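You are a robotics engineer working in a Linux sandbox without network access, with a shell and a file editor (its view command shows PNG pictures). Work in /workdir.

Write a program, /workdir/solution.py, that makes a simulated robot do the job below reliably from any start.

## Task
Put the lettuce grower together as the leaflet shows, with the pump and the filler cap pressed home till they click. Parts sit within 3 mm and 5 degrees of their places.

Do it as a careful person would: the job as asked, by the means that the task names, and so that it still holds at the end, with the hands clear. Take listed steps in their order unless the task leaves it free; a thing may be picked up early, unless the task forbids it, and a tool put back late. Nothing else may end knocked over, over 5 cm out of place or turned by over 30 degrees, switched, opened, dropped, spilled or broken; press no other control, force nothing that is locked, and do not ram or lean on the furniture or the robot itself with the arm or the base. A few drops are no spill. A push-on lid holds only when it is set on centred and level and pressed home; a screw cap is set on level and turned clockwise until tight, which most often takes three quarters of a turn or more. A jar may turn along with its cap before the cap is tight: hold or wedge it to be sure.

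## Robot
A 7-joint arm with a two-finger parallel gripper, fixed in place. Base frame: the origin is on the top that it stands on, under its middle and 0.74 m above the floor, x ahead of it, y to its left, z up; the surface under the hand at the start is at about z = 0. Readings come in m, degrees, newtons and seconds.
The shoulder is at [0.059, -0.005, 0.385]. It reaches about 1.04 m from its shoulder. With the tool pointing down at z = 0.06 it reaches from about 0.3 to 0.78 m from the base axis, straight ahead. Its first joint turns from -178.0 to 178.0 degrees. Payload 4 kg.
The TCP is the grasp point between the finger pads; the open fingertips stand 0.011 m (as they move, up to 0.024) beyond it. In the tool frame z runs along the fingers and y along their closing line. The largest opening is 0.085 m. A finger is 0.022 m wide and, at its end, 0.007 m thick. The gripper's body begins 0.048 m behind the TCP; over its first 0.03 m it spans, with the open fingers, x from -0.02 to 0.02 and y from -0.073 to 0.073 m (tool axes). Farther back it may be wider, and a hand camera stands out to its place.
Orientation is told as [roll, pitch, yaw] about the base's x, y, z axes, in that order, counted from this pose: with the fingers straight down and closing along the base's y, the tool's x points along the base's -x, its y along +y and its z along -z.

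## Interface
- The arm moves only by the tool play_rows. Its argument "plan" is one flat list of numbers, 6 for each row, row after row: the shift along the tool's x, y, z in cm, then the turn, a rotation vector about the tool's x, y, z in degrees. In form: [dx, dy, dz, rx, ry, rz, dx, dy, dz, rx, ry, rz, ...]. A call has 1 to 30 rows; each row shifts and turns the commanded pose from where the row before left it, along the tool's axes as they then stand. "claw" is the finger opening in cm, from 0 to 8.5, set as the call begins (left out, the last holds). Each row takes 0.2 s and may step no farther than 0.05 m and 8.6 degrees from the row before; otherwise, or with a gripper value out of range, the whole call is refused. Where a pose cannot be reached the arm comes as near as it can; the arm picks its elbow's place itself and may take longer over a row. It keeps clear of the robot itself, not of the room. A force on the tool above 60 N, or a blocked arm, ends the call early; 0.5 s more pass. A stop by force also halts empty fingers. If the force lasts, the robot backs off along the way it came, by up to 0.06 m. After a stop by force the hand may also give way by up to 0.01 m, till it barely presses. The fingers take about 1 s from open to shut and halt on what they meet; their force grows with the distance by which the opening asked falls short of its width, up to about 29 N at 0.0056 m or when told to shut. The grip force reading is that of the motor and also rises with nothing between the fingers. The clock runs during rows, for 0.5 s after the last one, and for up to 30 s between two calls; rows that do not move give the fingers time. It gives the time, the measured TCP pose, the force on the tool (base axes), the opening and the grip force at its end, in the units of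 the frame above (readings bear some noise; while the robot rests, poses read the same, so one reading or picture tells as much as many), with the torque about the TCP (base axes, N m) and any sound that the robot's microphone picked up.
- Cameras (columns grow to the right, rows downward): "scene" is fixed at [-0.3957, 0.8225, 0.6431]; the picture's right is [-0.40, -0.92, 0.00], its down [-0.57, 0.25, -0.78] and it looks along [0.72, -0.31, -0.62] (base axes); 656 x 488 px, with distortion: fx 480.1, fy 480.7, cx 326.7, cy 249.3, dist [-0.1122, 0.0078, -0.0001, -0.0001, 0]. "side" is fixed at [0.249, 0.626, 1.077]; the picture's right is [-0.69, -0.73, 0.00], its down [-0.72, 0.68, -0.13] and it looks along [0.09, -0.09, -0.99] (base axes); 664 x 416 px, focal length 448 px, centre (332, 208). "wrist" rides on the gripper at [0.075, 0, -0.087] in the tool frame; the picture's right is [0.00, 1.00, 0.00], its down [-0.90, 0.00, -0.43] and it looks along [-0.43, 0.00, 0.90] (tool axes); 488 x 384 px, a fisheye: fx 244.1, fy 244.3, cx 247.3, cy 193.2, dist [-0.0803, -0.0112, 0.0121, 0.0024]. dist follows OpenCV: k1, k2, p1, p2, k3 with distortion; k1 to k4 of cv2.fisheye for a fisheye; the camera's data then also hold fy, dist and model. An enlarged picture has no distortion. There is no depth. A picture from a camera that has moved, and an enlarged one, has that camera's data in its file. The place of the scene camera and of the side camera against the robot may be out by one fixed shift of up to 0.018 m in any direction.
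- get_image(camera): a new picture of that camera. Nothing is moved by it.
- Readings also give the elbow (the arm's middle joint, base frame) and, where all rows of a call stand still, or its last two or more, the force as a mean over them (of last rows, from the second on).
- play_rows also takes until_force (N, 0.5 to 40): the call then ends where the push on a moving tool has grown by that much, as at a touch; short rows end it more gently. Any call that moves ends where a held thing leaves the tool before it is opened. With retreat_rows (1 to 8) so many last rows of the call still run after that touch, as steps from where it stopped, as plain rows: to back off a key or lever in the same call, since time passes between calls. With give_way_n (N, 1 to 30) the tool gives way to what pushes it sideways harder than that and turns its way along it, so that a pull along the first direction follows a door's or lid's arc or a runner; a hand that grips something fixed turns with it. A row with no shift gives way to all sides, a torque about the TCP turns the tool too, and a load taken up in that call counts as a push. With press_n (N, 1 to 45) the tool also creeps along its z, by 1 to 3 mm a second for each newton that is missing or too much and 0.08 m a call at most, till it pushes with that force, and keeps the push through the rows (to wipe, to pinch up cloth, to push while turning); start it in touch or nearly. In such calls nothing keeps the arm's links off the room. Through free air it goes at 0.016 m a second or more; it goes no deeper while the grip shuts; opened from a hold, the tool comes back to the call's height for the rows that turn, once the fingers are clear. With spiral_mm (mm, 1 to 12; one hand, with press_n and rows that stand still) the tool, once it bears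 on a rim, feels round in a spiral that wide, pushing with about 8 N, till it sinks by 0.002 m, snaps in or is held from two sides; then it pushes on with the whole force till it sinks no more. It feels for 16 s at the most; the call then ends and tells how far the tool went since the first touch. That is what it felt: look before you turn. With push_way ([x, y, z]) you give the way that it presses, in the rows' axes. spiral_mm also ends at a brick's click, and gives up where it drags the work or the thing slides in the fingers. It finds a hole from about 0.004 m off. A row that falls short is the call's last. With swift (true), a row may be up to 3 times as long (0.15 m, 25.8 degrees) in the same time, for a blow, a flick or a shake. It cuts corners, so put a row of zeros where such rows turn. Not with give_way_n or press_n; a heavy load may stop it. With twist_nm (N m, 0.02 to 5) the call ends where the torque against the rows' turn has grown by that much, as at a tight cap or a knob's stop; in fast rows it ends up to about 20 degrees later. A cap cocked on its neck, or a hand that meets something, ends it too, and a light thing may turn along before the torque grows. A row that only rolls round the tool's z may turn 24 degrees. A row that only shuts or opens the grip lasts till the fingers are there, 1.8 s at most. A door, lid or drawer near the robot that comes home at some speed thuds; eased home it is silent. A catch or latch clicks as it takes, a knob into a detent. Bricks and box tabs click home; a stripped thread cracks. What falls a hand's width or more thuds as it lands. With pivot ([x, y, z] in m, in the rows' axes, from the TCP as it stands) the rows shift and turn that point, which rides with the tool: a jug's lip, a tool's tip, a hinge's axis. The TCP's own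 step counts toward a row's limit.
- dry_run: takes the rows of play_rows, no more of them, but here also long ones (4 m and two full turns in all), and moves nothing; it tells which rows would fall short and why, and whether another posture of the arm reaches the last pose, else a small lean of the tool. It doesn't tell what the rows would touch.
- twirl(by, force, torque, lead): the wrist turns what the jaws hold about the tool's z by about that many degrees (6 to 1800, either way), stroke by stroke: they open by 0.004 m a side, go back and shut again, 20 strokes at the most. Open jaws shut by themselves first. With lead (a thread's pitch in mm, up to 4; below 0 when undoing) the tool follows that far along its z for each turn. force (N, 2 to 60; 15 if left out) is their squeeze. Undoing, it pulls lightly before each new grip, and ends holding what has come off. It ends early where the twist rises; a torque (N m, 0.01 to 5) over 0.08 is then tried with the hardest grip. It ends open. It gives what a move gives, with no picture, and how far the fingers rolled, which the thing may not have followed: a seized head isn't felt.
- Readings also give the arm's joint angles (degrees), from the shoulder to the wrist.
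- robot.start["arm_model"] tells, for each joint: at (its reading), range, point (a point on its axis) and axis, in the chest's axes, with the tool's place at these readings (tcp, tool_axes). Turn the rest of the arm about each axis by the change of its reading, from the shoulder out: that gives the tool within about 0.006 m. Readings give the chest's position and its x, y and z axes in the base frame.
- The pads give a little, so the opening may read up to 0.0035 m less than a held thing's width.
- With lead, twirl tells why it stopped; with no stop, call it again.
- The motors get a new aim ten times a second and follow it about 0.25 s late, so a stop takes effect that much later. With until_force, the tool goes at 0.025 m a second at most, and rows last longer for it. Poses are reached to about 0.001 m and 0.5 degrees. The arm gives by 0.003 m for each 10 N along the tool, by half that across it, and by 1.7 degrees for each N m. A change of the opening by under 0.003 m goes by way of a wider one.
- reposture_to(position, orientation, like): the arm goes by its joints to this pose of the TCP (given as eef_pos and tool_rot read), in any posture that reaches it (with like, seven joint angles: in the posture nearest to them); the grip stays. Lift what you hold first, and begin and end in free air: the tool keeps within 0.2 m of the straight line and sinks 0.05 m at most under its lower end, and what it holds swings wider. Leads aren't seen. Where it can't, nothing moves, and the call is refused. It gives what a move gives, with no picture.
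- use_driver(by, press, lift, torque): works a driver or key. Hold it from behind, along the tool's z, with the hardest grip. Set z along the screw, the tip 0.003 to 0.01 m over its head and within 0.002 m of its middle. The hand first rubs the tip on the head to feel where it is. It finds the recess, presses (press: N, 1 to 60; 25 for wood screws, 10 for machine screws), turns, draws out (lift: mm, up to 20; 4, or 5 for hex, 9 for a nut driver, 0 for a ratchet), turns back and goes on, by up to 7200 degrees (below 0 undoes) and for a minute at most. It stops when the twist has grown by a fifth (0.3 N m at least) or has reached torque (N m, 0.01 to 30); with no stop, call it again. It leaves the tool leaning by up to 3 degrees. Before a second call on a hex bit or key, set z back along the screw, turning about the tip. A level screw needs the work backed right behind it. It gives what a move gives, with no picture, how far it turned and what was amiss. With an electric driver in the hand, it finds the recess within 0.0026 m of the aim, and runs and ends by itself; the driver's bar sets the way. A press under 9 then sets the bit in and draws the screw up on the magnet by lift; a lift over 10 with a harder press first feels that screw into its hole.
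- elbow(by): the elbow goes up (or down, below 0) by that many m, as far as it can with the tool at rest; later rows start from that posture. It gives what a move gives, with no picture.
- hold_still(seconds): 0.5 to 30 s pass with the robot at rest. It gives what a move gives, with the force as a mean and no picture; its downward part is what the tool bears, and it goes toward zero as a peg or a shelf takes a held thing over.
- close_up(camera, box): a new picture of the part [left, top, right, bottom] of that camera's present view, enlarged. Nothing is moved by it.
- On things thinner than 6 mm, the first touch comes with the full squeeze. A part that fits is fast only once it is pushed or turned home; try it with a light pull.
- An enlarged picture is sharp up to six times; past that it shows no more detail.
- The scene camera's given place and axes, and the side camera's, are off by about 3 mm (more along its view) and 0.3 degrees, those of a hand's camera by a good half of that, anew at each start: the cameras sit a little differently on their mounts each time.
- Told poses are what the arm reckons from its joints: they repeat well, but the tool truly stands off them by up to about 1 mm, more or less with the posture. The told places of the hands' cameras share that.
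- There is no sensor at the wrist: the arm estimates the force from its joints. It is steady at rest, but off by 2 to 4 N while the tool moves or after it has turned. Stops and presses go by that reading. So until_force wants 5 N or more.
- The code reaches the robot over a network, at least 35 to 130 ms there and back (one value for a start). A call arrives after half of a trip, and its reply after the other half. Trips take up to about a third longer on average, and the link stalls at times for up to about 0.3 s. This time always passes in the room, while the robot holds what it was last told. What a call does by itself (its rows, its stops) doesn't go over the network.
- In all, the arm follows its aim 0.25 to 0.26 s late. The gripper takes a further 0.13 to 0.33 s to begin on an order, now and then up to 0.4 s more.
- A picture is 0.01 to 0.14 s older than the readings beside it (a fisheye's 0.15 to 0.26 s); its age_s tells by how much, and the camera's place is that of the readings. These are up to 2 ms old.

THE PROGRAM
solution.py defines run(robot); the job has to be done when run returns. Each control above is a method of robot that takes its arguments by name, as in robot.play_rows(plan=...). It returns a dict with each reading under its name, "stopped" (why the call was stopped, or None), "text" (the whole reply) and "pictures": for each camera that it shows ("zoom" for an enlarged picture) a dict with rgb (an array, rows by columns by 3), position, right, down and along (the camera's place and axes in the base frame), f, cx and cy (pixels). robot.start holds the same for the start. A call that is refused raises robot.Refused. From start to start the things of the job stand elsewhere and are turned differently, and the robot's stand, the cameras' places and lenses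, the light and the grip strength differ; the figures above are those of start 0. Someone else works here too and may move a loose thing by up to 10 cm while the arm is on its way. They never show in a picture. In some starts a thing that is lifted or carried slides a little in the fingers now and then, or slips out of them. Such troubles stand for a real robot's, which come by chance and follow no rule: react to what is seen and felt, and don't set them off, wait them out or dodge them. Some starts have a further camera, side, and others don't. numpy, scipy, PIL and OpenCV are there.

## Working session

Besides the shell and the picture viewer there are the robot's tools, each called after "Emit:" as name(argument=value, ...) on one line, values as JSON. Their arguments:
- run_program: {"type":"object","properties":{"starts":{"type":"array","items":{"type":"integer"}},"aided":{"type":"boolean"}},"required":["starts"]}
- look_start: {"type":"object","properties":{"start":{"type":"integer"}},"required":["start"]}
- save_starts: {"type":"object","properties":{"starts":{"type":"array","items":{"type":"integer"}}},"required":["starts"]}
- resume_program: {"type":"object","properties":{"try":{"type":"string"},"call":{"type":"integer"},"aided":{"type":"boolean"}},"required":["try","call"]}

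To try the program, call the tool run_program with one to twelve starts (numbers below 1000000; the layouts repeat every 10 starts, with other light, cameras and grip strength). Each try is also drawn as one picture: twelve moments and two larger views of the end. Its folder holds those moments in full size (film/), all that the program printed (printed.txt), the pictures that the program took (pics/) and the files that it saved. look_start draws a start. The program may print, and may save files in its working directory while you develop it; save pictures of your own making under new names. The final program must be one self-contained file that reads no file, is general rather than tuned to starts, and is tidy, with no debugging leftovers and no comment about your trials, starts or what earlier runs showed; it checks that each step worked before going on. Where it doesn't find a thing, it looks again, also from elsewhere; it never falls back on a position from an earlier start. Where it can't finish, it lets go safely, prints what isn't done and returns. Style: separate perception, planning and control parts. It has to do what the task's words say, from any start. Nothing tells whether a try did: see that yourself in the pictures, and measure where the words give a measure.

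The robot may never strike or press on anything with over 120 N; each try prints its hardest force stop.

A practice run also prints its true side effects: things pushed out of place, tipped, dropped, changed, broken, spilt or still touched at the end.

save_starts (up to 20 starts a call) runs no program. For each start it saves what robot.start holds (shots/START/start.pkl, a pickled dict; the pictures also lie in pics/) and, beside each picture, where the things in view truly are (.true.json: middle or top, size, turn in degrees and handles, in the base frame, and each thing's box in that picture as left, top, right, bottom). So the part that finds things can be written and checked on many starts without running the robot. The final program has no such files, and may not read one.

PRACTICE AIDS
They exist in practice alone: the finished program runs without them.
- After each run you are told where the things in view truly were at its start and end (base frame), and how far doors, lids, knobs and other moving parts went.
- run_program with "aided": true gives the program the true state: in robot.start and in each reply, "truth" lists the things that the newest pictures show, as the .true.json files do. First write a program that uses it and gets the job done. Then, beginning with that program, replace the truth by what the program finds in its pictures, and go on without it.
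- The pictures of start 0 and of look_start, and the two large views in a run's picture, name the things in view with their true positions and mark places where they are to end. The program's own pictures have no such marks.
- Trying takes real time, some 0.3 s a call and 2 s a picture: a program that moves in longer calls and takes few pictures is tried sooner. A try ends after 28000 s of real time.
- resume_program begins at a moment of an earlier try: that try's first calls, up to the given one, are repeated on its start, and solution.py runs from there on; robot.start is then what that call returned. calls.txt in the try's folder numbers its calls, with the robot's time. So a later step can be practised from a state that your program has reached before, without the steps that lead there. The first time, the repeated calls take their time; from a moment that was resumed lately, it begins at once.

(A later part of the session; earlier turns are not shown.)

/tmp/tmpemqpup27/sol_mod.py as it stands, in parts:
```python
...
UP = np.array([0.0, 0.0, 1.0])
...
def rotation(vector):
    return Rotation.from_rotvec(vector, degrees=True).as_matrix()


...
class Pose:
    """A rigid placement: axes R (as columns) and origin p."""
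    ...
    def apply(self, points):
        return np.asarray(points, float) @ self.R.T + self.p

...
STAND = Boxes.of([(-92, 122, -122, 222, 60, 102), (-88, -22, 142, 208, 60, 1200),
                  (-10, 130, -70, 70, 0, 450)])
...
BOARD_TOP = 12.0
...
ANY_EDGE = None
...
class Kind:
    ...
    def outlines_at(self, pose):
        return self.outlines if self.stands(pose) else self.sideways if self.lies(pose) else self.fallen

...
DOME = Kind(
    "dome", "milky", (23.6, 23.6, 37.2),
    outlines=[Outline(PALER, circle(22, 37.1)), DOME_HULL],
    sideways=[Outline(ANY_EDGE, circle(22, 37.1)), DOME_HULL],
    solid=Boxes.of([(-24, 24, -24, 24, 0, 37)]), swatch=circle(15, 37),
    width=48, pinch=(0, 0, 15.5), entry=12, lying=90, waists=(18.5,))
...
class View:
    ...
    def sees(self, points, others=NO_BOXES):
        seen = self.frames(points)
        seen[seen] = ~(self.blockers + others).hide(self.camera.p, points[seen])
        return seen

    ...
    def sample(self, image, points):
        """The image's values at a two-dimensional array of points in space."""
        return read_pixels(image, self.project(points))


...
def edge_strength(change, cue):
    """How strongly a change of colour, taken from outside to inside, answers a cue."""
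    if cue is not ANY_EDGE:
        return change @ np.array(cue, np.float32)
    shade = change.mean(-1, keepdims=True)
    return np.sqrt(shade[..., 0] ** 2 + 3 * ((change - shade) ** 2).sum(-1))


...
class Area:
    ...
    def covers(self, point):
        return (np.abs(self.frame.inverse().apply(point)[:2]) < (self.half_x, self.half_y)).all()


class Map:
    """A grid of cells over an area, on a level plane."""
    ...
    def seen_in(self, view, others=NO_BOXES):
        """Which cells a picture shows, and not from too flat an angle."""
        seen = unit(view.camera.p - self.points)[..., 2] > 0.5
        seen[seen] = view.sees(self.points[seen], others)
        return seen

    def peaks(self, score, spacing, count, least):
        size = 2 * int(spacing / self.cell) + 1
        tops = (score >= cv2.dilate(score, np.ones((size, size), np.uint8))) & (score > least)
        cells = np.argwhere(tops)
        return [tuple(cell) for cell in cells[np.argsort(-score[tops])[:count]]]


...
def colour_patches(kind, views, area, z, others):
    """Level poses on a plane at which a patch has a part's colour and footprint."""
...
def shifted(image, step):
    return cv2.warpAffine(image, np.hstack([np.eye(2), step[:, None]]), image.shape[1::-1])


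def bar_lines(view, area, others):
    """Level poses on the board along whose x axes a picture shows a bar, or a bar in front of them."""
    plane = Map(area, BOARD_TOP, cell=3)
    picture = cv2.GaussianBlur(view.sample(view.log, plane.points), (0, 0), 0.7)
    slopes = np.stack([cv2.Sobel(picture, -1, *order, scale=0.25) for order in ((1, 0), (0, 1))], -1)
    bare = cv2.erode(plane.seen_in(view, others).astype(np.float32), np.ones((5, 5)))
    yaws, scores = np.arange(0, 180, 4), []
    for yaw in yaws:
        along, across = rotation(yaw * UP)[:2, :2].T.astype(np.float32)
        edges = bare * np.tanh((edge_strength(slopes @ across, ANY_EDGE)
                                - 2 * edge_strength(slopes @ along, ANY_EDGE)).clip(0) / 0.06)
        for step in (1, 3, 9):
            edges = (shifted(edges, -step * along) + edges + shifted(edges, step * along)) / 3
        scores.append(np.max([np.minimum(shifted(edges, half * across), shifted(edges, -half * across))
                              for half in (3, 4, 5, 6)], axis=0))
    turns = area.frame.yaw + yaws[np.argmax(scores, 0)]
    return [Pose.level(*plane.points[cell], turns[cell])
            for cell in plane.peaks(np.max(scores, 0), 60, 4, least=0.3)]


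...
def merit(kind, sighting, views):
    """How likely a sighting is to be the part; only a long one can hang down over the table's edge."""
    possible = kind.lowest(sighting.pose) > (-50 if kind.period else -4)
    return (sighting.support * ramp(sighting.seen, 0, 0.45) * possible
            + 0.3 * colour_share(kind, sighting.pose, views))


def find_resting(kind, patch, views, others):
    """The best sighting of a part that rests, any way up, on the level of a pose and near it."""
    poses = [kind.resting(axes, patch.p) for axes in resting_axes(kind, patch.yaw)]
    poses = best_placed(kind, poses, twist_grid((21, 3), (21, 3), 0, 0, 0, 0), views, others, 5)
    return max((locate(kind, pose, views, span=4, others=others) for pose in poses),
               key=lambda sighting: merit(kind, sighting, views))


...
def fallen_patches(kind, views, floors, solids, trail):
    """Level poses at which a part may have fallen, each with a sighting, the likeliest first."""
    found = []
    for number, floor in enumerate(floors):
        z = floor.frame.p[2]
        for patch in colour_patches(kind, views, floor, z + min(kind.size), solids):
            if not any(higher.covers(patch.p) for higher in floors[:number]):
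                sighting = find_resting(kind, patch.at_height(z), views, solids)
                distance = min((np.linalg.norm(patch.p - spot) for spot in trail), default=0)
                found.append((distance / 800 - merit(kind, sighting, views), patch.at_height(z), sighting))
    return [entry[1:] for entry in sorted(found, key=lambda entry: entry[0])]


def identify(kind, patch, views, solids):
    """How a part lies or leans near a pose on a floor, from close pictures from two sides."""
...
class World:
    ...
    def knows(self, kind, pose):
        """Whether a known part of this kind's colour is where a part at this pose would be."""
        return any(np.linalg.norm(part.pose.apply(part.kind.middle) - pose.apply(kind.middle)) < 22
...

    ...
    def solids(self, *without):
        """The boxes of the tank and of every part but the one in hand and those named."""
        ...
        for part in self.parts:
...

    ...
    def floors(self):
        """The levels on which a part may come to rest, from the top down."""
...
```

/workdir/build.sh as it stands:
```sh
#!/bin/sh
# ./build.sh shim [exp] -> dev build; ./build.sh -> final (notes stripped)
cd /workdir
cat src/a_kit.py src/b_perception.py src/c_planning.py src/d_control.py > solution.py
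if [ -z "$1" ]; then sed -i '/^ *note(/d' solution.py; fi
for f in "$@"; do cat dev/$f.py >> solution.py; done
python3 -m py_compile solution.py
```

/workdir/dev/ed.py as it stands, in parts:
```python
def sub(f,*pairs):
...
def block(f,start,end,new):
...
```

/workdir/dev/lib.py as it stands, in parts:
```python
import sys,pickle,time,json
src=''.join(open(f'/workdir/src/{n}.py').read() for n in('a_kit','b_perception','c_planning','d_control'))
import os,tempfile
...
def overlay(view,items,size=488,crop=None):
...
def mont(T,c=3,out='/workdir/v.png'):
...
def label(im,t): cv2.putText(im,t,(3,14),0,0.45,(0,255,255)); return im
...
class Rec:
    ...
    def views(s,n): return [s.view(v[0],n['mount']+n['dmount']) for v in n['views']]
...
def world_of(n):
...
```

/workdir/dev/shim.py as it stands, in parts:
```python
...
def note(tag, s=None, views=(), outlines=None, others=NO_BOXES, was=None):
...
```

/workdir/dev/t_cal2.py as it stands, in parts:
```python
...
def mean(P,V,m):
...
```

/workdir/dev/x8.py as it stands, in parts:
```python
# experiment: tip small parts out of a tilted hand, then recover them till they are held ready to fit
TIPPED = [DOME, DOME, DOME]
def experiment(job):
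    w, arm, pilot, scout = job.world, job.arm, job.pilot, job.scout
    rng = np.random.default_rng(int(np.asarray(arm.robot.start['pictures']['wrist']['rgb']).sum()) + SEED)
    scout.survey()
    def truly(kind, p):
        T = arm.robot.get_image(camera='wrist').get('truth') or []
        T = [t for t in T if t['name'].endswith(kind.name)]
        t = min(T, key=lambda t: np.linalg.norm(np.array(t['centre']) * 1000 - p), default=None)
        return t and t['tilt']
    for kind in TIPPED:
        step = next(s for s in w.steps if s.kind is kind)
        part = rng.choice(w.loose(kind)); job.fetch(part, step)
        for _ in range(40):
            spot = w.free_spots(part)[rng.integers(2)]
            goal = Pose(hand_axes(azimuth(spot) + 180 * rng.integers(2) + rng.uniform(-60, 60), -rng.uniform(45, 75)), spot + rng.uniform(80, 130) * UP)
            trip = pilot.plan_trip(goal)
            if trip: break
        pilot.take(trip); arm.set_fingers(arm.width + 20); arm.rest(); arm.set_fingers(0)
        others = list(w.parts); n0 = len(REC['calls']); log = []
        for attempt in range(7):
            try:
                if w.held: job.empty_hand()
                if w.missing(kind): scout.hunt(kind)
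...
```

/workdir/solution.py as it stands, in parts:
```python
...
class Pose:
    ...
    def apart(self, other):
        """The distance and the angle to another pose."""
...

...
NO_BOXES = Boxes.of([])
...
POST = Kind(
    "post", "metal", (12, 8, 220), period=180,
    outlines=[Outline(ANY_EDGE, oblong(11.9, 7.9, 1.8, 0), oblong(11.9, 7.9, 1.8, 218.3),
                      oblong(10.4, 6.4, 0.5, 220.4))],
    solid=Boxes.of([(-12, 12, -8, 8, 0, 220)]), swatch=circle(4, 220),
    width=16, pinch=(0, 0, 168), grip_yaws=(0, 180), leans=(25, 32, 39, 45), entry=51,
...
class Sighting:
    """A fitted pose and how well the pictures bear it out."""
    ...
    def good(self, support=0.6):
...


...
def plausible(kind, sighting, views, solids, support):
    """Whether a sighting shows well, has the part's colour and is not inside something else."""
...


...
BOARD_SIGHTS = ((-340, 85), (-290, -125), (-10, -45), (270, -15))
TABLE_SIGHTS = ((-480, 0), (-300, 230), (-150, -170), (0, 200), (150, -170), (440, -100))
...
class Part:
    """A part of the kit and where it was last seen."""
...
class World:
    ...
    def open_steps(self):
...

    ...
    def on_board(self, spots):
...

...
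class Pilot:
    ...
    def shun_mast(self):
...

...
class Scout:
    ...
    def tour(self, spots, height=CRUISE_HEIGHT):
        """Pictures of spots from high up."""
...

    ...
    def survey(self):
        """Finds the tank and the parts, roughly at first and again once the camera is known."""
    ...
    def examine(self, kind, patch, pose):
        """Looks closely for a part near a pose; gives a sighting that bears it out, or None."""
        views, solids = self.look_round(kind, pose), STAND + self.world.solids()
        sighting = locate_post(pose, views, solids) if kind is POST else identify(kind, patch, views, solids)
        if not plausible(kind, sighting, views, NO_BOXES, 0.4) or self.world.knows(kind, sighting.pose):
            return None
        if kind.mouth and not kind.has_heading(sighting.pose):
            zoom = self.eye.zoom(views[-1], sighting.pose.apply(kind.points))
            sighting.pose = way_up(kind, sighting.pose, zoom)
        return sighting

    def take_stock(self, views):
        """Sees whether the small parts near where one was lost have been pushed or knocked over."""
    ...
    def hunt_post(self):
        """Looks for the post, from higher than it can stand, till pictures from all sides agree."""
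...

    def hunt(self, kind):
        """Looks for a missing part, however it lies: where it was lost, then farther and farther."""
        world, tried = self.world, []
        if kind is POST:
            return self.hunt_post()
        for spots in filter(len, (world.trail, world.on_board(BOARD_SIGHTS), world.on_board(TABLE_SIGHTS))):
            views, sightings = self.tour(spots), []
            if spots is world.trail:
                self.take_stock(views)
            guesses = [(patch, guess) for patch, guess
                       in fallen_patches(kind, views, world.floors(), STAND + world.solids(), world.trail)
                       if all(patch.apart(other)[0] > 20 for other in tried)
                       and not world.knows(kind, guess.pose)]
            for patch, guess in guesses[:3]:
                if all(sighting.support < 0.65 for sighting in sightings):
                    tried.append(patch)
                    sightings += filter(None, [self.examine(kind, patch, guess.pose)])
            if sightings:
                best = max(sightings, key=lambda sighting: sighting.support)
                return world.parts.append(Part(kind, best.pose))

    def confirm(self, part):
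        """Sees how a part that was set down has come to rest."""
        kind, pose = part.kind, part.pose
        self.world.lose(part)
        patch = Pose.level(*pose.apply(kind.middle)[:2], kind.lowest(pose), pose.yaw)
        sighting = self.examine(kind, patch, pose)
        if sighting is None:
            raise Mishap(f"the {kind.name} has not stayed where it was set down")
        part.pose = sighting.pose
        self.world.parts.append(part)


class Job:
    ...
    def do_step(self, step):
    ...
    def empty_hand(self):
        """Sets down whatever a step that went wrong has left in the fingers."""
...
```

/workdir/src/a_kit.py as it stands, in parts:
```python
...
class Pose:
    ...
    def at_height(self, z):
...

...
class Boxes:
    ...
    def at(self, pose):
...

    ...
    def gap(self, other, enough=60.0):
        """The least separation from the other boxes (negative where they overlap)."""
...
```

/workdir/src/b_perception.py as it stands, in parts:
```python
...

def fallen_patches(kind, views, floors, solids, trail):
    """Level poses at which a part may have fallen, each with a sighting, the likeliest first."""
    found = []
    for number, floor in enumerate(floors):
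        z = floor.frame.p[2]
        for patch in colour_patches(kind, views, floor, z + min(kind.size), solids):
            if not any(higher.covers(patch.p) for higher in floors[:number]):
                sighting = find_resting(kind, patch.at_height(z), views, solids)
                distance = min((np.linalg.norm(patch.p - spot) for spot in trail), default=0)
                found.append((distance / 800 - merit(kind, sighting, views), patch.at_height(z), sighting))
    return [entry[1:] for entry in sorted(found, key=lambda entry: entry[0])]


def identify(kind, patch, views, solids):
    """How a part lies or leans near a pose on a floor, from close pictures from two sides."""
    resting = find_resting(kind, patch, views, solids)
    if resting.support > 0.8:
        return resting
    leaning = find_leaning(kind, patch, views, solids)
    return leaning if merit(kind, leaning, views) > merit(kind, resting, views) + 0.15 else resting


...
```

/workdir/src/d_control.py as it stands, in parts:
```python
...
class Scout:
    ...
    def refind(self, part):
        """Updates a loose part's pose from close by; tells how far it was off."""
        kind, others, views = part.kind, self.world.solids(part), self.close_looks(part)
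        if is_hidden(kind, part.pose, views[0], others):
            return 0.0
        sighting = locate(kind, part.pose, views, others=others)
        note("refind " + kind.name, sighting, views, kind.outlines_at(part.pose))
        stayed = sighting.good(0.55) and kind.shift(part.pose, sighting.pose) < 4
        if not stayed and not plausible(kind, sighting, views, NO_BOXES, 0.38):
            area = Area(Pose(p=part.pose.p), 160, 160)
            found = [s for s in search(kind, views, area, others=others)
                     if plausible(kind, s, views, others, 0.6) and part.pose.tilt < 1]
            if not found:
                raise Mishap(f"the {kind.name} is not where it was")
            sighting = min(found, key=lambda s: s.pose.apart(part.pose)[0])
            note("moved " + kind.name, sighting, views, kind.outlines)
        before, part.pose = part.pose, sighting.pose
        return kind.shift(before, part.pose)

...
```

```bash
cd /workdir/dev; cat ed.py | head -20; python3 - <<'E'
from ed import *
sub('b_perception','''def bar_lines(view, area, others):
    """Level poses on the board along whose x axes a picture shows a bar, or a bar in front of them."""
    plane = Map(area, BOARD_TOP, cell=3)
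    picture = cv2.GaussianBlur(view.sample(view.log, plane.points), (0, 0), 0.7)
    slopes = np.stack([cv2.Sobel(picture, -1, *order, scale=0.25) for order in ((1, 0), (0, 1))], -1)
''','''def slopes_of(picture):
    return np.stack([cv2.Sobel(picture, -1, *order, scale=0.25) for order in ((1, 0), (0, 1))], -1)


def ring_patches(kind, views, area, others):
    """Level poses on a floor above which the pictures show a rim as wide as a part."""
    plane, total, count = Map(area, area.frame.p[2] + kind.size[2], cell=2.5), 0, 6
    for view in views:
        slopes = slopes_of(view.sample(view.log, plane.points))
        bare = cv2.erode(plane.seen_in(view, others).astype(np.float32), np.ones((3, 3)))
        for angle in range(0, 360, 15):
            outward, along = rotation(angle * UP)[:2, :2].T.astype(np.float32)
            edges = bare * np.tanh((edge_strength(slopes @ outward, ANY_EDGE)
                                    - edge_strength(slopes @ along, ANY_EDGE)).clip(0) / 0.05)
            inward = -outward * (kind.size[0] - 0.5) / plane.cell
            total, count = total + shifted(edges, inward), count + shifted(bare, inward)
    return [Pose(p=plane.points[cell]) for cell in plane.peaks(total / count, 20, 7, least=0.6)]


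def bar_lines(view, area, others):
    """Level poses on the board along whose x axes a picture shows a bar, or a bar in front of them."""
    plane = Map(area, BOARD_TOP, cell=3)
    slopes = slopes_of(cv2.GaussianBlur(view.sample(view.log, plane.points), (0, 0), 0.7))
''','''        for patch in colour_patches(kind, views, floor, z + min(kind.size), solids):
''','''        rings = ring_patches(kind, views, floor, solids) if kind is DOME else []    # it has little colour
        for patch in rings + colour_patches(kind, views, floor, z + min(kind.size), solids):
''')
E
cat > t_rank.py <<'E'
from lib import *
for run in sys.argv[2:]:
  r=Rec(run); seen=set()
  for n in r.notes:
    if n['tag']=='guess dome' and len(seen)<int(sys.argv[1]):
        key=tuple(v[0] for v in n['views'])
        if key in seen: continue
        seen.add(key); w=world_of(n); V=r.views(n)
        T=[t for t in n['truth'] or [] if 'dome' in t['name'] and not any(np.linalg.norm(p.pose.apply(DOME.middle)-np.array(t['centre'])*1000)<15 for p in w.parts if p.kind is DOME)]
        t0=time.time(); o=[]
        for patch,g in fallen_patches(DOME,V,w.floors(),STAND+w.solids(),[]):
            d=min([np.linalg.norm(g.pose.apply(DOME.middle)-np.array(t['centre'])*1000) for t in T],default=999)
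            if not w.knows(DOME,g.pose): o.append(f"{merit(DOME,g,V):.2f}/s{g.support:.2f}t{g.pose.tilt:.0f}z{patch.p[2]:.0f}{'*' if d<15 else ''}")
        print(run,n['call'],len(V),'views; true',[t['tilt'] for t in T],f'{time.time()-t0:.0f}s\n    ',' '.join(o[:7]))
E
(python3 t_rank.py 2 068_start5 068_start30127 & python3 t_rank.py 3 067_start30127 068_start12 > /tmp/b & python3 t_rank.py 2 029_start31 029_start32 048_start65 062_start37135 >/tmp/c; wait; cat /tmp/b /tmp/c) 2>&1 | cut -c1-190
```

```text
def sub(f,*pairs):
    p=f'/workdir/src/{f}.py'; s=open(p).read()
    for a,b in zip(pairs[::2],pairs[1::2]):
        assert s.count(a)==1,(s.count(a),a[:80])
        s=s.replace(a,b)
    open(p,'w').write(s)
def block(f,start,end,new):
    p=f'/workdir/src/{f}.py'; s=open(p).read(); assert s.count(start)==1,(s.count(start),start)
    i=s.index(start); j=s.index(end,i+len(start)) if end else len(s)
    open(p,'w').write(s[:i]+new+s[j:])
068_start5 48 2 views; true [180] 37s
     0.93/s0.69t90z16 0.92/s0.68t90z16 0.85/s0.55t90z16 0.84/s0.86t90z12 0.75/s0.46t90z16 0.74/s0.66t180z12* 0.71/s0.61t90z12
068_start5 70 4 views; true [180] 53s
     0.80/s0.51t90z16 0.71/s0.41t90z16 0.63/s0.62t90z12* 0.57/s0.27t90z16 0.54/s0.48t90z12 0.54/s0.47t90z12 0.53/s0.40t90z16
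068_start30127 48 2 views; true [180] 28s
     0.89/s0.74t180z12* 0.87/s0.59t90z16 0.87/s0.59t90z16 0.83/s0.60t90z16 0.78/s0.48t90z16 0.72/s0.62t90z12 0.70/s0.50t90z12
068_start30127 66 2 views; true [180] 21s
     0.94/s0.78t180z12* 0.81/s0.51t90z16 0.78/s0.48t90z16 0.77/s0.48t90z16 0.74/s0.58t90z12 0.65/s0.35t90z16 0.65/s0.35t90z16
067_start30127 254 2 views; true [180] 34s
     1.01/s0.89t90z12 0.96/s0.67t90z12 0.82/s0.62t90z0 0.80/s0.77t90z0 0.78/s0.76t90z0 0.77/s0.75t90z0 0.71/s0.41t90z12
067_start30127 412 2 views; true [90] 41s
     0.90/s0.60t90z12 0.86/s0.61t90z12 0.82/s0.69t90z12* 0.80/s0.67t90z12* 0.78/s0.51t90z12 0.77/s0.59t90z94 0.75/s0.50t90z94
067_start30127 578 2 views; true [180] 28s
     0.85/s0.65t180z12* 0.85/s0.77t90z0 0.84/s0.64t180z12* 0.78/s0.76t90z0 0.75/s0.67t90z0 0.72/s0.72t90z0 0.70/s0.50t90z94
068_start12 47 2 views; true [152] 27s
     0.86/s0.60t90z16 0.79/s0.66t90z0 0.74/s0.50t90z16 0.69/s0.40t90z16 0.66/s0.41t90z16 0.65/s0.47t90z12* 0.64/s0.42t90z12
068_start12 65 2 views; true [152] 23s
     1.00/s0.72t90z12 0.95/s0.65t90z12 0.84/s0.60t90z12* 0.78/s0.51t90z12 0.77/s0.48t90z16 0.77/s0.54t90z0 0.70/s0.46t90z12
068_start12 103 2 views; true [157] 20s
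     1.11/s0.82t90z12 0.89/s0.65t90z12* 0.87/s0.57t90z12 0.87/s0.57t90z12 0.83/s0.69t90z12 0.79/s0.57t90z0 0.77/s0.56t90z0
029_start31 391 2 views; true [0] 40s
     0.99/s0.72t90z0 0.99/s0.77t90z12 0.98/s0.72t90z12 0.97/s0.67t0z12* 0.97/s0.67t0z12* 0.95/s0.78t90z0 0.84/s0.84t90z12
029_start32 455 2 views; true [0] 43s
     1.13/s0.83t0z94* 1.13/s0.83t90z12 1.12/s0.82t0z94* 1.01/s0.76t90z0 1.00/s0.75t90z12 0.88/s0.58t90z12 0.84/s0.75t90z0
048_start65 281 2 views; true [0] 24s
     0.94/s0.66t90z12 0.91/s0.61t90z12 0.86/s0.72t90z12 0.83/s0.53t0z12* 0.82/s0.52t0z12* 0.80/s0.68t90z12 0.76/s0.65t90z0
062_start37135 248 2 views; true [] 27s
     0.93/s0.64t90z12 0.83/s0.53t0z12 0.81/s0.51t0z12 0.79/s0.73t90z0 0.78/s0.56t90z12 0.76/s0.46t90z12 0.74/s0.64t90z12
```

```bash
cd /workdir/dev; cat t_dome4.py; cat > t_fg.py <<'E'
from lib import *
T=[]
for spec in sys.argv[1:]:
    run,call=spec.split(':'); r=Rec(run)
    n=[n for n in r.notes if n['tag']=='guess dome' and n['call']==int(call)][0]
    w=world_of(n); V=r.views(n)
    G=[g for patch,g in fallen_patches(DOME,V,w.floors(),STAND+w.solids(),[]) if not w.knows(DOME,g.pose)][:4]
    for g in G:
        c=g.pose.apply(DOME.middle); v=max(V,key=lambda v:v.sees(g.pose.apply(DOME.points),STAND+w.solids()).mean())
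        T.append(label(overlay(v,[(DOME.outlines_at(g.pose),g.pose,STAND+w.solids())],330,(c,80)),f'{call} s{g.support:.2f} f{g.firmness:.2f} v{g.seen:.2f} t{g.pose.tilt:.0f}'))
mont(T,4)
E
python3 t_fg.py 067_start30127:254 029_start32:455 048_start65:281
```

```text
from lib import *
from multiprocessing import Pool
r=Rec('067_start30127')
H=DOME_HULL
VAR={'old':DOME.outlines,'hull':[H],
 'mouthP':[Outline(PALER,circle(23.3,0)),H],
 'mouthA':[Outline(ANY_EDGE,circle(23.4,0)),H],
 'bothA':[Outline(ANY_EDGE,circle(23.4,0)),Outline(ANY_EDGE,circle(22,37.1)),H],
 'topA':[Outline(ANY_EDGE,circle(22,37.1)),H],
 'hullB':[Outline(BLUER,*[H.points])],
 'hullBA':[Outline(BLUER,*[H.points]),H],
}
def one(name):
    DOME.sideways=VAR[name]; res=[]; fp=[]; hov=[]; known=None
    for n in r.notes:
        if n['tag']=='set down':
            s=n['snap']; P=Pose(*s['aim'])@Pose(*s['in_hand']); 
            if abs(P.tilt-90)<10: known=P.R[:,2]
        if n['tag'] in('found dome','refind dome') and n['call']>255:
            P=Pose(*n['pose']); V=r.views(n); e=true_err('dome',P,n['truth']); others=Boxes(*n['others'])
            real=np.linalg.norm(e[0])<10
            if real and e[2]!=90: continue
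            if n['tag']=='refind dome':
                Q=P if P.R[:,2]@known>0 else DOME.flipped(P); s=locate(DOME,Q,V); hov.append((s.support,s.firmness,colour_share(DOME,s.pose,V),np.linalg.norm(true_err('dome',s.pose,n['truth'])[0][:2]),np.degrees(np.arccos(s.pose.R[:,2]@known)))); continue
            patch=Pose.level(*P.apply(DOME.middle)[:2],12,0); s=find_resting(DOME,patch,V,others)
            if real: res.append(f'{np.degrees(np.arccos(np.clip(s.pose.R[:,2]@known,-1,1))):.0f}/{s.support:.2f}')
            else: fp.append(f'{s.support:.2f}{"!" if plausible(DOME,s,V,NO_BOXES,0.4) else ""}')
    hov=np.array(hov)
    return f'{name}\n  found {" ".join(res)}\n  false {" ".join(fp)}\n  hover min {hov.min(0).round(2).tolist()} med {np.median(hov,0).round(2).tolist()} max {hov.max(0).round(2).tolist()}'
if __name__=='__main__':
    with Pool(2) as P:
        for o in P.imap(one,sys.argv[1:] or VAR): print(o,flush=True)
```

View /workdir/v.png

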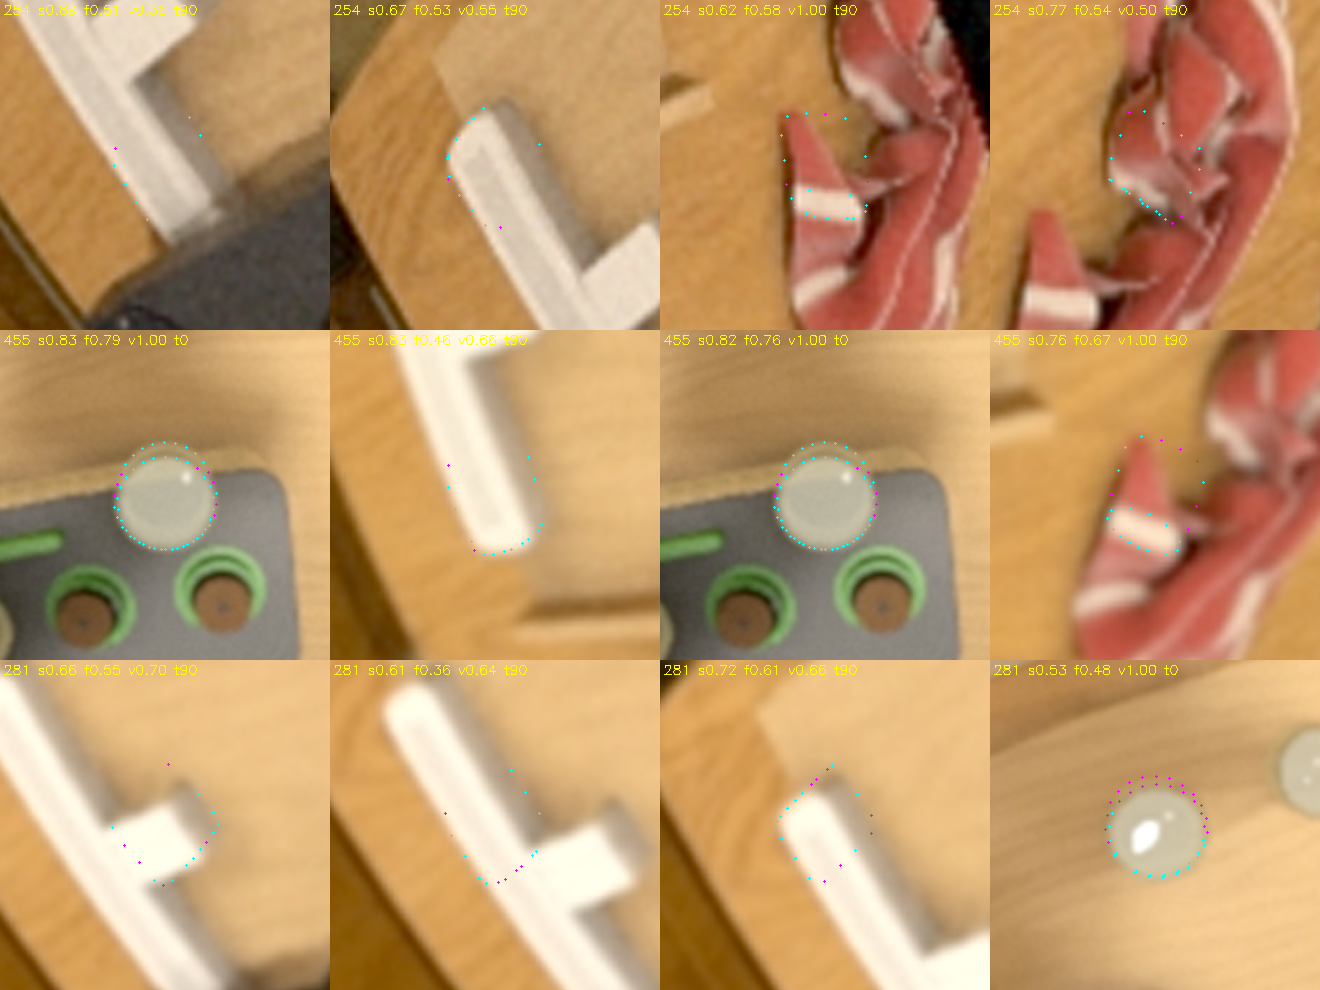

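```bash
cd /workdir/dev; grep -n "def gap" -A22 ../src/a_kit.py; python3 - <<'E'
from ed import *
sub('b_perception','''    """Level poses on a floor above which the pictures show a rim as wide as a part."""''',
'''    """Level poses over a floor at which the pictures show a rim as wide as a part, and how well."""''',
'''    return [Pose(p=plane.points[cell]) for cell in plane.peaks(total / count, 20, 7, least=0.6)]
''','''    score = total / count
    return [(Pose(p=plane.points[cell]), score[cell]) for cell in plane.peaks(score, 20, 7, least=0.65)]
''')
block('b_perception','def fallen_patches(','def identify(','''def is_phantom(kind, pose, solids):
    """Whether a dome would be inside something else, whose edges are then what shows."""
    return kind is DOME and kind.solid.at(pose).gap(solids) < -15


def fallen_patches(kind, views, floors, solids, trail):
    """Level poses at which a part may have fallen, each with a sighting, the likeliest first."""
    found = []
    for number, floor in enumerate(floors):
        z = floor.frame.p[2]
        patches = [(patch, 0) for patch in colour_patches(kind, views, floor, z + min(kind.size), solids)]
        if kind is DOME:        # it has little colour, but a clear rim
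            patches += ring_patches(kind, views, floor, solids)
        for patch, rim in patches:
            if any(higher.covers(patch.p) for higher in floors[:number]):
                continue
            sighting = find_resting(kind, patch.at_height(z), views, solids)
            distance = min((np.linalg.norm(patch.p - spot) for spot in trail), default=0)
            likelihood = max(merit(kind, sighting, views), 1.4 * rim) - distance / 800
            if not is_phantom(kind, sighting.pose, solids):
                found.append((likelihood, patch.at_height(z), sighting))
    return [entry[1:] for entry in sorted(found, key=lambda entry: -entry[0])]


''')
E
(python3 t_rank.py 2 068_start5 068_start30127 & python3 t_rank.py 3 067_start30127 068_start12 > /tmp/b & python3 t_rank.py 2 029_start31 029_start32 048_start65 062_start37135 >/tmp/c; wait; cat /tmp/b /tmp/c) 2>&1 | cut -c1-190; nproc
```

```text
133:    def gap(self, other, enough=60.0):
134-        """The least separation from the other boxes (negative where they overlap)."""
135-        offset = other.centre[None] - self.centre[:, None]
136-        bulk = np.linalg.norm(self.half, axis=1)[:, None] + np.linalg.norm(other.half, axis=1)
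137-        i, j = np.nonzero(np.linalg.norm(offset, axis=2) < bulk + enough)
138-        if not len(i):
139-            return enough
140-        a, b = self.R[i].transpose(0, 2, 1), other.R[j].transpose(0, 2, 1)
141-        crossed = np.cross(a[:, :, None], b[:, None]).reshape(-1, 9, 3)
142-        crossed = unit(crossed) * (np.linalg.norm(crossed, axis=2, keepdims=True) > 1e-3)
143-        axes = np.concatenate([a, b, crossed], axis=1)
144-        gaps = (np.abs(axes @ offset[i, j][..., None])
145-                - np.abs(axes @ self.R[i]) @ self.half[i][..., None]
146-                - np.abs(axes @ other.R[j]) @ other.half[j][..., None])[..., 0]
147-        gaps[~axes.any(2)] = -np.inf
148-        return min(enough, gaps.max(1).min())
149-
150-    def hide(self, eye, points):
151-        """Which of the points have a box between them and the eye."""
152-        hidden = np.zeros(len(points), bool)
153-        rays = points - eye
154-        for R, centre, half in zip(self.R, self.centre, self.half):
155-            origin, way = (eye - centre) @ R, rays @ R + 1e-9
068_start5 48 2 views; true [180] 28s
     0.74/s0.66t180z12* 0.93/s0.69t90z16 0.92/s0.68t90z16 0.85/s0.55t90z16 0.75/s0.46t90z16 0.71/s0.61t90z12 0.62/s0.46t90z12
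068_start5 70 4 views; true [180] 37s
     0.63/s0.62t90z12* 0.47/s0.26t90z12 0.80/s0.51t90z16 0.71/s0.41t90z16 0.57/s0.27t90z16 0.54/s0.47t90z12 0.49/s0.43t0z0
068_start30127 48 2 views; true [180] 24s
     0.89/s0.74t180z12* 0.83/s0.60t90z16 0.87/s0.59t90z16 0.87/s0.59t90z16 0.78/s0.48t90z16 0.60/s0.57t90z12* 0.51/s0.43t90z12
068_start30127 66 2 views; true [180] 19s
     0.94/s0.78t180z12* 0.81/s0.51t90z16 0.78/s0.48t90z16 0.77/s0.48t90z16 0.74/s0.58t90z12 0.65/s0.35t90z16 0.65/s0.35t90z16
067_start30127 254 2 views; true [180] 20s
     0.66/s0.64t90z12* 0.80/s0.77t90z0 0.66/s0.47t90z94 0.65/s0.65t90z12* 0.57/s1.00t90z0 0.57/s0.43t90z94 0.52/s0.44t90z94
067_start30127 412 2 views; true [90] 24s
     0.80/s0.67t90z12* 0.64/s0.64t90z0 0.82/s0.69t90z12* 0.77/s0.59t90z94 0.75/s0.50t90z94 0.70/s0.60t90z0 0.68/s0.58t90z0
067_start30127 578 2 views; true [180] 22s
     0.84/s0.64t180z12* 0.85/s0.65t180z12* 0.78/s0.76t90z0 0.75/s0.67t90z0 0.70/s0.50t90z94 0.56/s0.47t90z94 0.55/s0.44t90z94
068_start12 47 2 views; true [152] 22s
     0.86/s0.60t90z16 0.79/s0.66t90z0 0.74/s0.50t90z16 0.69/s0.40t90z16 0.66/s0.41t90z16 0.65/s0.47t90z12* 0.64/s0.42t90z12
068_start12 65 2 views; true [152] 24s
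     0.70/s0.51t90z12* 0.57/s0.80t90z16 0.84/s0.60t90z12* 0.78/s0.51t90z12 0.77/s0.48t90z16 0.77/s0.54t90z0 0.70/s0.46t90z12
068_start12 103 2 views; true [157] 17s
     0.58/s0.56t90z12 0.70/s0.55t90z12* 0.89/s0.65t90z12* 0.87/s0.57t90z12 0.79/s0.57t90z0 0.77/s0.56t90z0 0.73/s0.46t90z12
029_start31 391 2 views; true [0] 30s
     0.97/s0.67t0z12* 0.99/s0.72t90z0 0.75/s0.61t90z0 0.97/s0.67t0z12* 0.95/s0.78t90z0 0.64/s0.93t90z12 0.73/s0.60t90z0
029_start32 455 2 views; true [0] 25s
     1.13/s0.83t0z94* 1.12/s0.82t0z94* 0.48/s0.48t90z94 0.66/s0.64t90z0 0.63/s0.57t90z12 0.34/s0.43t90z12 0.84/s0.75t90z0
048_start65 281 2 views; true [0] 18s
     0.83/s0.53t0z12* 0.73/s0.73t90z0 0.82/s0.52t0z12* 0.73/s0.54t90z94 0.68/s0.42t90z94 0.65/s0.63t90z0 0.64/s0.41t90z94
062_start37135 248 2 views; true [] 20s
     0.83/s0.53t0z12 0.73/s0.73t90z0 0.81/s0.51t0z12 0.69/s0.56t90z94 0.64/s0.47t90z94 0.62/s0.47t90z94 0.61/s0.46t90z94
2
```

```bash
cd /workdir/dev; python3 - <<'E'
from ed import *
block('d_control','    def hunt(self, kind):','    def confirm(','''    def hunt(self, kind):
        """Looks for a missing part, however it lies: where it was lost, then farther and farther."""
        world, tried, best = self.world, [], Sighting(Pose())
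        if kind is POST:
            return self.hunt_post()
        for spots in filter(len, (world.trail, world.on_board(BOARD_SIGHTS), world.on_board(TABLE_SIGHTS))):
            views = self.tour(spots)
            if spots is world.trail:
                self.take_stock(views)
            guesses = ((patch, guess) for patch, guess
                       in fallen_patches(kind, views, world.floors(), STAND + world.solids(), world.trail)
                       if all(patch.apart(other)[0] > 20 for other in tried)
                       and not world.knows(kind, guess.pose))
            for patch, guess in itertools.islice(guesses, 3):
                if best.support < 0.65:
                    note("guess " + kind.name, guess, views, kind.outlines_at(guess.pose))
                    tried.append(patch)
                    best = max(best, self.examine(kind, patch, guess.pose) or best, key=lambda s: s.support)
            if best.support > (0.6 if kind is DOME else 0):
                break
        if best.support:
            world.parts.append(Part(kind, best.pose))

''')
sub('d_control','sighting.good(0.55) and kind.shift','sighting.good(0.45) and kind.shift',
'''        if not plausible(kind, sighting, views, NO_BOXES, 0.4) or self.world.knows(kind, sighting.pose):
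''','''        if (not plausible(kind, sighting, views, NO_BOXES, 0.4) or is_phantom(kind, sighting.pose, solids)
                or self.world.knows(kind, sighting.pose)):
''')
E
python3 - <<'E'
s=open('/workdir/dev/x8.py').read()
s=s.replace("    scout.survey()\n","""    scout.survey()
    for st in w.steps[:2]:
        for _ in range(3):
            try:
                if w.held: job.empty_hand()
                if st in w.open_steps(): pilot.shun_mast(); job.do_step(st)
            except Mishap as m: print('pre',m); arm.aim = arm.tool
""").replace("rng.uniform(45, 75)","rng.uniform(45, 60)").replace("TIPPED = [DOME, DOME, DOME]","TIPPED = [DOME, DOME]")
open('/workdir/dev/x8.py','w').write(s)
E
cd ..; ./build.sh shim x8
```

```text
(no output)
```

Emit:
run_program(starts=[30127,5,12,21,14], aided=true)

```text
start 30127: the program ran to its end; ended at 775 s after 356 calls; force stops 0; side effects: none; picture: runs/069_start30127/film.png
truly, at the start (base frame, m): grow deck middle [0.138, 0.298, 0.027], turned -90.0 degrees; net basket middle [0.572, 0.203, 0.04], turned -180.0 degrees; seed pod middle [0.567, 0.293, 0.043], turned -180.0 degrees; clear dome middle [0.452, 0.403, 0.031], turned -180.0 degrees; net basket middle [0.652, 0.203, 0.04], turned -180.0 degrees; seed pod middle [0.647, 0.293, 0.043], turned -180.0 degrees; clear dome middle [0.537, 0.403, 0.031], turned -180.0 degrees; net basket middle [0.732, 0.203, 0.04], turned -180.0 degrees; seed pod middle [0.727, 0.293, 0.043], turned -180.0 degrees; clear dome middle [0.622, 0.403, 0.031], turned -180.0 degrees; lamp post middle [0.737, 0.403, 0.122], turned -180.0 degrees; lamp hood middle [-0.012, 0.303, 0.024], turned -90.0 degrees; water pump middle [0.267, 0.398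, 0.036], turned -180.0 degrees; filler cap middle [0.347, 0.398, 0.02], turned -180.0 degrees; grower tank middle [0.372, 0.245, 0.051], turned -180.0 degrees; grower board middle [0.362, 0.303, 0.019], turned -180.0 degrees
truly, at the end (base frame, m): grow deck middle [0.372, 0.259, 0.097], turned 180.0 degrees; net basket middle [0.572, 0.203, 0.04], turned -180.0 degrees; seed pod middle [0.567, 0.293, 0.043], turned -180.0 degrees; clear dome middle [0.452, 0.403, 0.031], turned -180.0 degrees; net basket middle [0.652, 0.203, 0.04], turned -180.0 degrees; seed pod middle [0.647, 0.293, 0.043], turned -180.0 degrees; clear dome middle [0.537, 0.403, 0.031], turned -180.0 degrees; net basket middle [0.732, 0.203, 0.04], turned -180.0 degrees; seed pod middle [0.727, 0.293, 0.043], turned -180.0 degrees; clear dome middle [0.237, 0.407, 0.031], turned -71.0 degrees; lamp post middle [0.737, 0.403, 0.122], turned -180.0 degrees; lamp hood middle [-0.012, 0.303, 0.024], turned -90.0 degrees; water pump middle [0.274, 0.258, 0.044], turned -180.0 degrees; filler cap middle [0.347, 0.398, 0.02], turned -180.0 degrees; grower tank middle [0.372, 0.245, 0.051], turned -180.0 degrees; grower board middle [0.362, 0.303, 0.019], turned -180.0 degrees
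133 dome 85 149 calls ['tilt 180', 'the dome has left the fingers', 'tilt 180', 'HELD true tilt 0']
268 dome 251 103 calls ['tilt 180', 'the dome is not where it was', 'tilt 180', 'HELD true tilt 0']

start 5: the program ran to its end; ended at 589 s after 290 calls; force stops 0; side effects: none; picture: runs/069_start5/film.png
truly, at the start (base frame, m): grow deck middle [0.138, 0.298, 0.027], turned -90.0 degrees; net basket middle [0.572, 0.203, 0.04], turned -180.0 degrees; seed pod middle [0.567, 0.293, 0.043], turned -180.0 degrees; clear dome middle [0.452, 0.403, 0.031], turned -180.0 degrees; net basket middle [0.652, 0.203, 0.04], turned -180.0 degrees; seed pod middle [0.647, 0.293, 0.043], turned -180.0 degrees; clear dome middle [0.537, 0.403, 0.031], turned -180.0 degrees; net basket middle [0.732, 0.203, 0.04], turned -180.0 degrees; seed pod middle [0.727, 0.293, 0.043], turned -180.0 degrees; clear dome middle [0.622, 0.403, 0.031], turned -180.0 degrees; lamp post middle [0.737, 0.403, 0.122], turned -180.0 degrees; lamp hood middle [-0.012, 0.303, 0.024], turned -90.0 degrees; water pump middle [0.267, 0.398, 0.036], turned -180.0 degrees; filler cap middle [0.347, 0.398, 0.02], turned -180.0 degrees; grower tank middle [0.372, 0.245, 0.051], turned -180.0 degrees; grower board middle [0.362, 0.303, 0.019], turned -180.0 degrees
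truly, at the end (base frame, m): grow deck middle [0.371, 0.258, 0.097], turned -180.0 degrees; net basket middle [0.572, 0.203, 0.04], turned -180.0 degrees; seed pod middle [0.567, 0.293, 0.043], turned -180.0 degrees; clear dome middle [0.452, 0.403, 0.031], turned -180.0 degrees; net basket middle [0.652, 0.203, 0.04], turned -180.0 degrees; seed pod middle [0.647, 0.293, 0.043], turned -180.0 degrees; clear dome middle [0.238, 0.408, 0.031], turned -74.0 degrees; net basket middle [0.732, 0.203, 0.04], turned -180.0 degrees; seed pod middle [0.727, 0.293, 0.043], turned -180.0 degrees; clear dome middle [0.622, 0.403, 0.031], turned -180.0 degrees; lamp post middle [0.737, 0.403, 0.122], turned -180.0 degrees; lamp hood middle [-0.012, 0.303, 0.024], turned -90.0 degrees; water pump middle [0.274, 0.258, 0.044], turned -180.0 degrees; filler cap middle [0.347, 0.398, 0.02], turned -180.0 degrees; grower tank middle [0.372, 0.245, 0.051], turned -180.0 degrees; grower board middle [0.362, 0.303, 0.019], turned -180.0 degrees
dome 96 86 calls ['tilt 180', 'HELD true tilt 0']
dome 199 89 calls ['tilt 180', 'HELD true tilt 0']

start 12: the program ran to its end; ended at 265 s after 141 calls; force stops 0; side effects: none; picture: runs/069_start12/film.png
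truly, at the start (base frame, m): grow deck middle [0.088, 0.448, 0.027], turned -90.0 degrees; net basket middle [0.522, 0.353, 0.04], turned -180.0 degrees; seed pod middle [0.517, 0.443, 0.043], turned -180.0 degrees; clear dome middle [0.402, 0.553, 0.031], turned -180.0 degrees; net basket middle [0.602, 0.353, 0.04], turned -180.0 degrees; seed pod middle [0.597, 0.443, 0.043], turned -180.0 degrees; clear dome middle [0.487, 0.553, 0.031], turned -180.0 degrees; net basket middle [0.682, 0.353, 0.04], turned -180.0 degrees; seed pod middle [0.677, 0.443, 0.043], turned -180.0 degrees; clear dome middle [0.572, 0.553, 0.031], turned -180.0 degrees; lamp post middle [0.687, 0.553, 0.122], turned -180.0 degrees; lamp hood middle [-0.062, 0.453, 0.024], turned -90.0 degrees; water pump middle [0.217, 0.548, 0.036], turned -180.0 degrees; filler cap middle [0.297, 0.548, 0.02], turned -180.0 degrees; grower leaflet middle [0.386, 0.108, 0.133], turned 167.0 degrees; grower tank middle [0.322, 0.395, 0.051], turned -180.0 degrees
truly, at the end (base frame, m): grow deck middle [0.322, 0.409, 0.097], turned 180.0 degrees; net basket middle [0.522, 0.353, 0.04], turned -180.0 degrees; seed pod middle [0.517, 0.443, 0.043], turned -180.0 degrees; clear dome middle [0.402, 0.553, 0.031], turned -180.0 degrees; net basket middle [0.602, 0.353, 0.04], turned -180.0 degrees; seed pod middle [0.597, 0.443, 0.043], turned -180.0 degrees; clear dome middle [0.487, 0.553, 0.031], turned -180.0 degrees; net basket middle [0.682, 0.353, 0.04], turned -180.0 degrees; seed pod middle [0.677, 0.443, 0.043], turned -180.0 degrees; clear dome middle [0.073, 0.445, 0.036], turned 1.0 degrees; lamp post middle [0.687, 0.553, 0.122], turned -180.0 degrees; lamp hood middle [-0.062, 0.453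, 0.024], turned -90.0 degrees; water pump middle [0.224, 0.408, 0.044], turned -180.0 degrees; filler cap middle [0.297, 0.548, 0.02], turned -180.0 degrees; grower tank middle [0.322, 0.395, 0.051], turned 180.0 degrees; grower board middle [0.312, 0.453, 0.019], turned -180.0 degrees
119 122 125 128 131 134 137 dome 83 56 calls ['tilt 180', 'the arm stopped short: None', 'the arm stopped short: None', 'the arm stopped short: None', 'the arm stopped short: None', 'the arm stopped short: None', 'the arm stopped short: None', 'the arm stopped short: None']
The hand is not clear: the arm stopped short: None

start 21: the program ran to its end; ended at 574 s after 276 calls; force stops 0; side effects: none; picture: runs/069_start21/film.png
truly, at the start (base frame, m): grow deck middle [0.138, 0.298, 0.027], turned -90.0 degrees; net basket middle [0.572, 0.203, 0.04], turned -180.0 degrees; seed pod middle [0.567, 0.293, 0.043], turned -180.0 degrees; clear dome middle [0.452, 0.403, 0.031], turned -180.0 degrees; net basket middle [0.652, 0.203, 0.04], turned -180.0 degrees; seed pod middle [0.647, 0.293, 0.043], turned -180.0 degrees; clear dome middle [0.537, 0.403, 0.031], turned -180.0 degrees; net basket middle [0.732, 0.203, 0.04], turned -180.0 degrees; seed pod middle [0.727, 0.293, 0.043], turned -180.0 degrees; clear dome middle [0.622, 0.403, 0.031], turned -180.0 degrees; lamp post middle [0.737, 0.403, 0.122], turned -180.0 degrees; lamp hood middle [-0.012, 0.303, 0.024], turned -90.0 degrees; water pump middle [0.267, 0.398, 0.036], turned -180.0 degrees; filler cap middle [0.347, 0.398, 0.02], turned -180.0 degrees; grower tank middle [0.372, 0.245, 0.051], turned -180.0 degrees; grower board middle [0.362, 0.303, 0.019], turned -180.0 degrees
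truly, at the end (base frame, m): grow deck middle [0.372, 0.259, 0.097], turned 180.0 degrees; net basket middle [0.572, 0.203, 0.04], turned -180.0 degrees; seed pod middle [0.567, 0.293, 0.043], turned -180.0 degrees; clear dome middle [0.236, 0.41, 0.031], turned -27.0 degrees; net basket middle [0.652, 0.203, 0.04], turned -180.0 degrees; seed pod middle [0.647, 0.293, 0.043], turned -180.0 degrees; clear dome middle [0.537, 0.403, 0.031], turned -180.0 degrees; net basket middle [0.732, 0.203, 0.04], turned -180.0 degrees; seed pod middle [0.727, 0.293, 0.043], turned -180.0 degrees; clear dome middle [0.122, 0.413, 0.031], turned -159.0 degrees; lamp post middle [0.737, 0.403, 0.122], turned -180.0 degrees; lamp hood middle [-0.012, 0.303, 0.024], turned -90.0 degrees; water pump middle [0.274, 0.258, 0.044], turned -180.0 degrees; filler cap middle [0.347, 0.398, 0.02], turned -180.0 degrees; grower tank middle [0.372, 0.245, 0.051], turned -180.0 degrees; grower board middle [0.362, 0.303, 0.019], turned -180.0 degrees
dome 86 81 calls ['tilt 180', 'HELD true tilt 0']
dome 184 90 calls ['tilt 180', 'HELD true tilt 0']

start 14: the program ran to its end; ended at 630 s after 299 calls; force stops 0; side effects: none; picture: runs/069_start14/film.png
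truly, at the start (base frame, m): grow deck middle [0.138, 0.298, 0.027], turned -90.0 degrees; net basket middle [0.572, 0.203, 0.04], turned -180.0 degrees; seed pod middle [0.567, 0.293, 0.043], turned -180.0 degrees; clear dome middle [0.452, 0.403, 0.031], turned -180.0 degrees; net basket middle [0.652, 0.203, 0.04], turned -180.0 degrees; seed pod middle [0.647, 0.293, 0.043], turned -180.0 degrees; clear dome middle [0.537, 0.403, 0.031], turned -180.0 degrees; net basket middle [0.732, 0.203, 0.04], turned -180.0 degrees; seed pod middle [0.727, 0.293, 0.043], turned -180.0 degrees; clear dome middle [0.622, 0.403, 0.031], turned -180.0 degrees; lamp post middle [0.737, 0.403, 0.122], turned -180.0 degrees; lamp hood middle [-0.012, 0.303, 0.024], turned -90.0 degrees; water pump middle [0.267, 0.398, 0.036], turned -180.0 degrees; filler cap middle [0.347, 0.398, 0.02], turned -180.0 degrees; grower leaflet middle [0.444, -0.053, 0.133], turned -174.0 degrees; grower tank middle [0.372, 0.245, 0.051], turned -180.0 degrees
truly, at the end (base frame, m): grow deck middle [0.372, 0.258, 0.097], turned 180.0 degrees; net basket middle [0.572, 0.203, 0.04], turned -180.0 degrees; seed pod middle [0.567, 0.293, 0.043], turned -180.0 degrees; clear dome middle [0.452, 0.403, 0.031], turned -180.0 degrees; net basket middle [0.652, 0.203, 0.04], turned -180.0 degrees; seed pod middle [0.647, 0.293, 0.043], turned -180.0 degrees; clear dome middle [0.086, 0.409, 0.031], turned -64.0 degrees; net basket middle [0.732, 0.203, 0.04], turned -180.0 degrees; seed pod middle [0.727, 0.293, 0.043], turned -180.0 degrees; clear dome middle [0.237, 0.411, 0.031], turned -86.0 degrees; lamp post middle [0.737, 0.403, 0.122], turned -180.0 degrees; lamp hood middle [-0.012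, 0.303, 0.024], turned -90.0 degrees; water pump middle [0.274, 0.258, 0.044], turned 180.0 degrees; filler cap middle [0.347, 0.398, 0.02], turned -180.0 degrees
dome 88 100 calls ['tilt 180', 'HELD true tilt 4']
dome 206 91 calls ['tilt 180', 'HELD true tilt 0']
```

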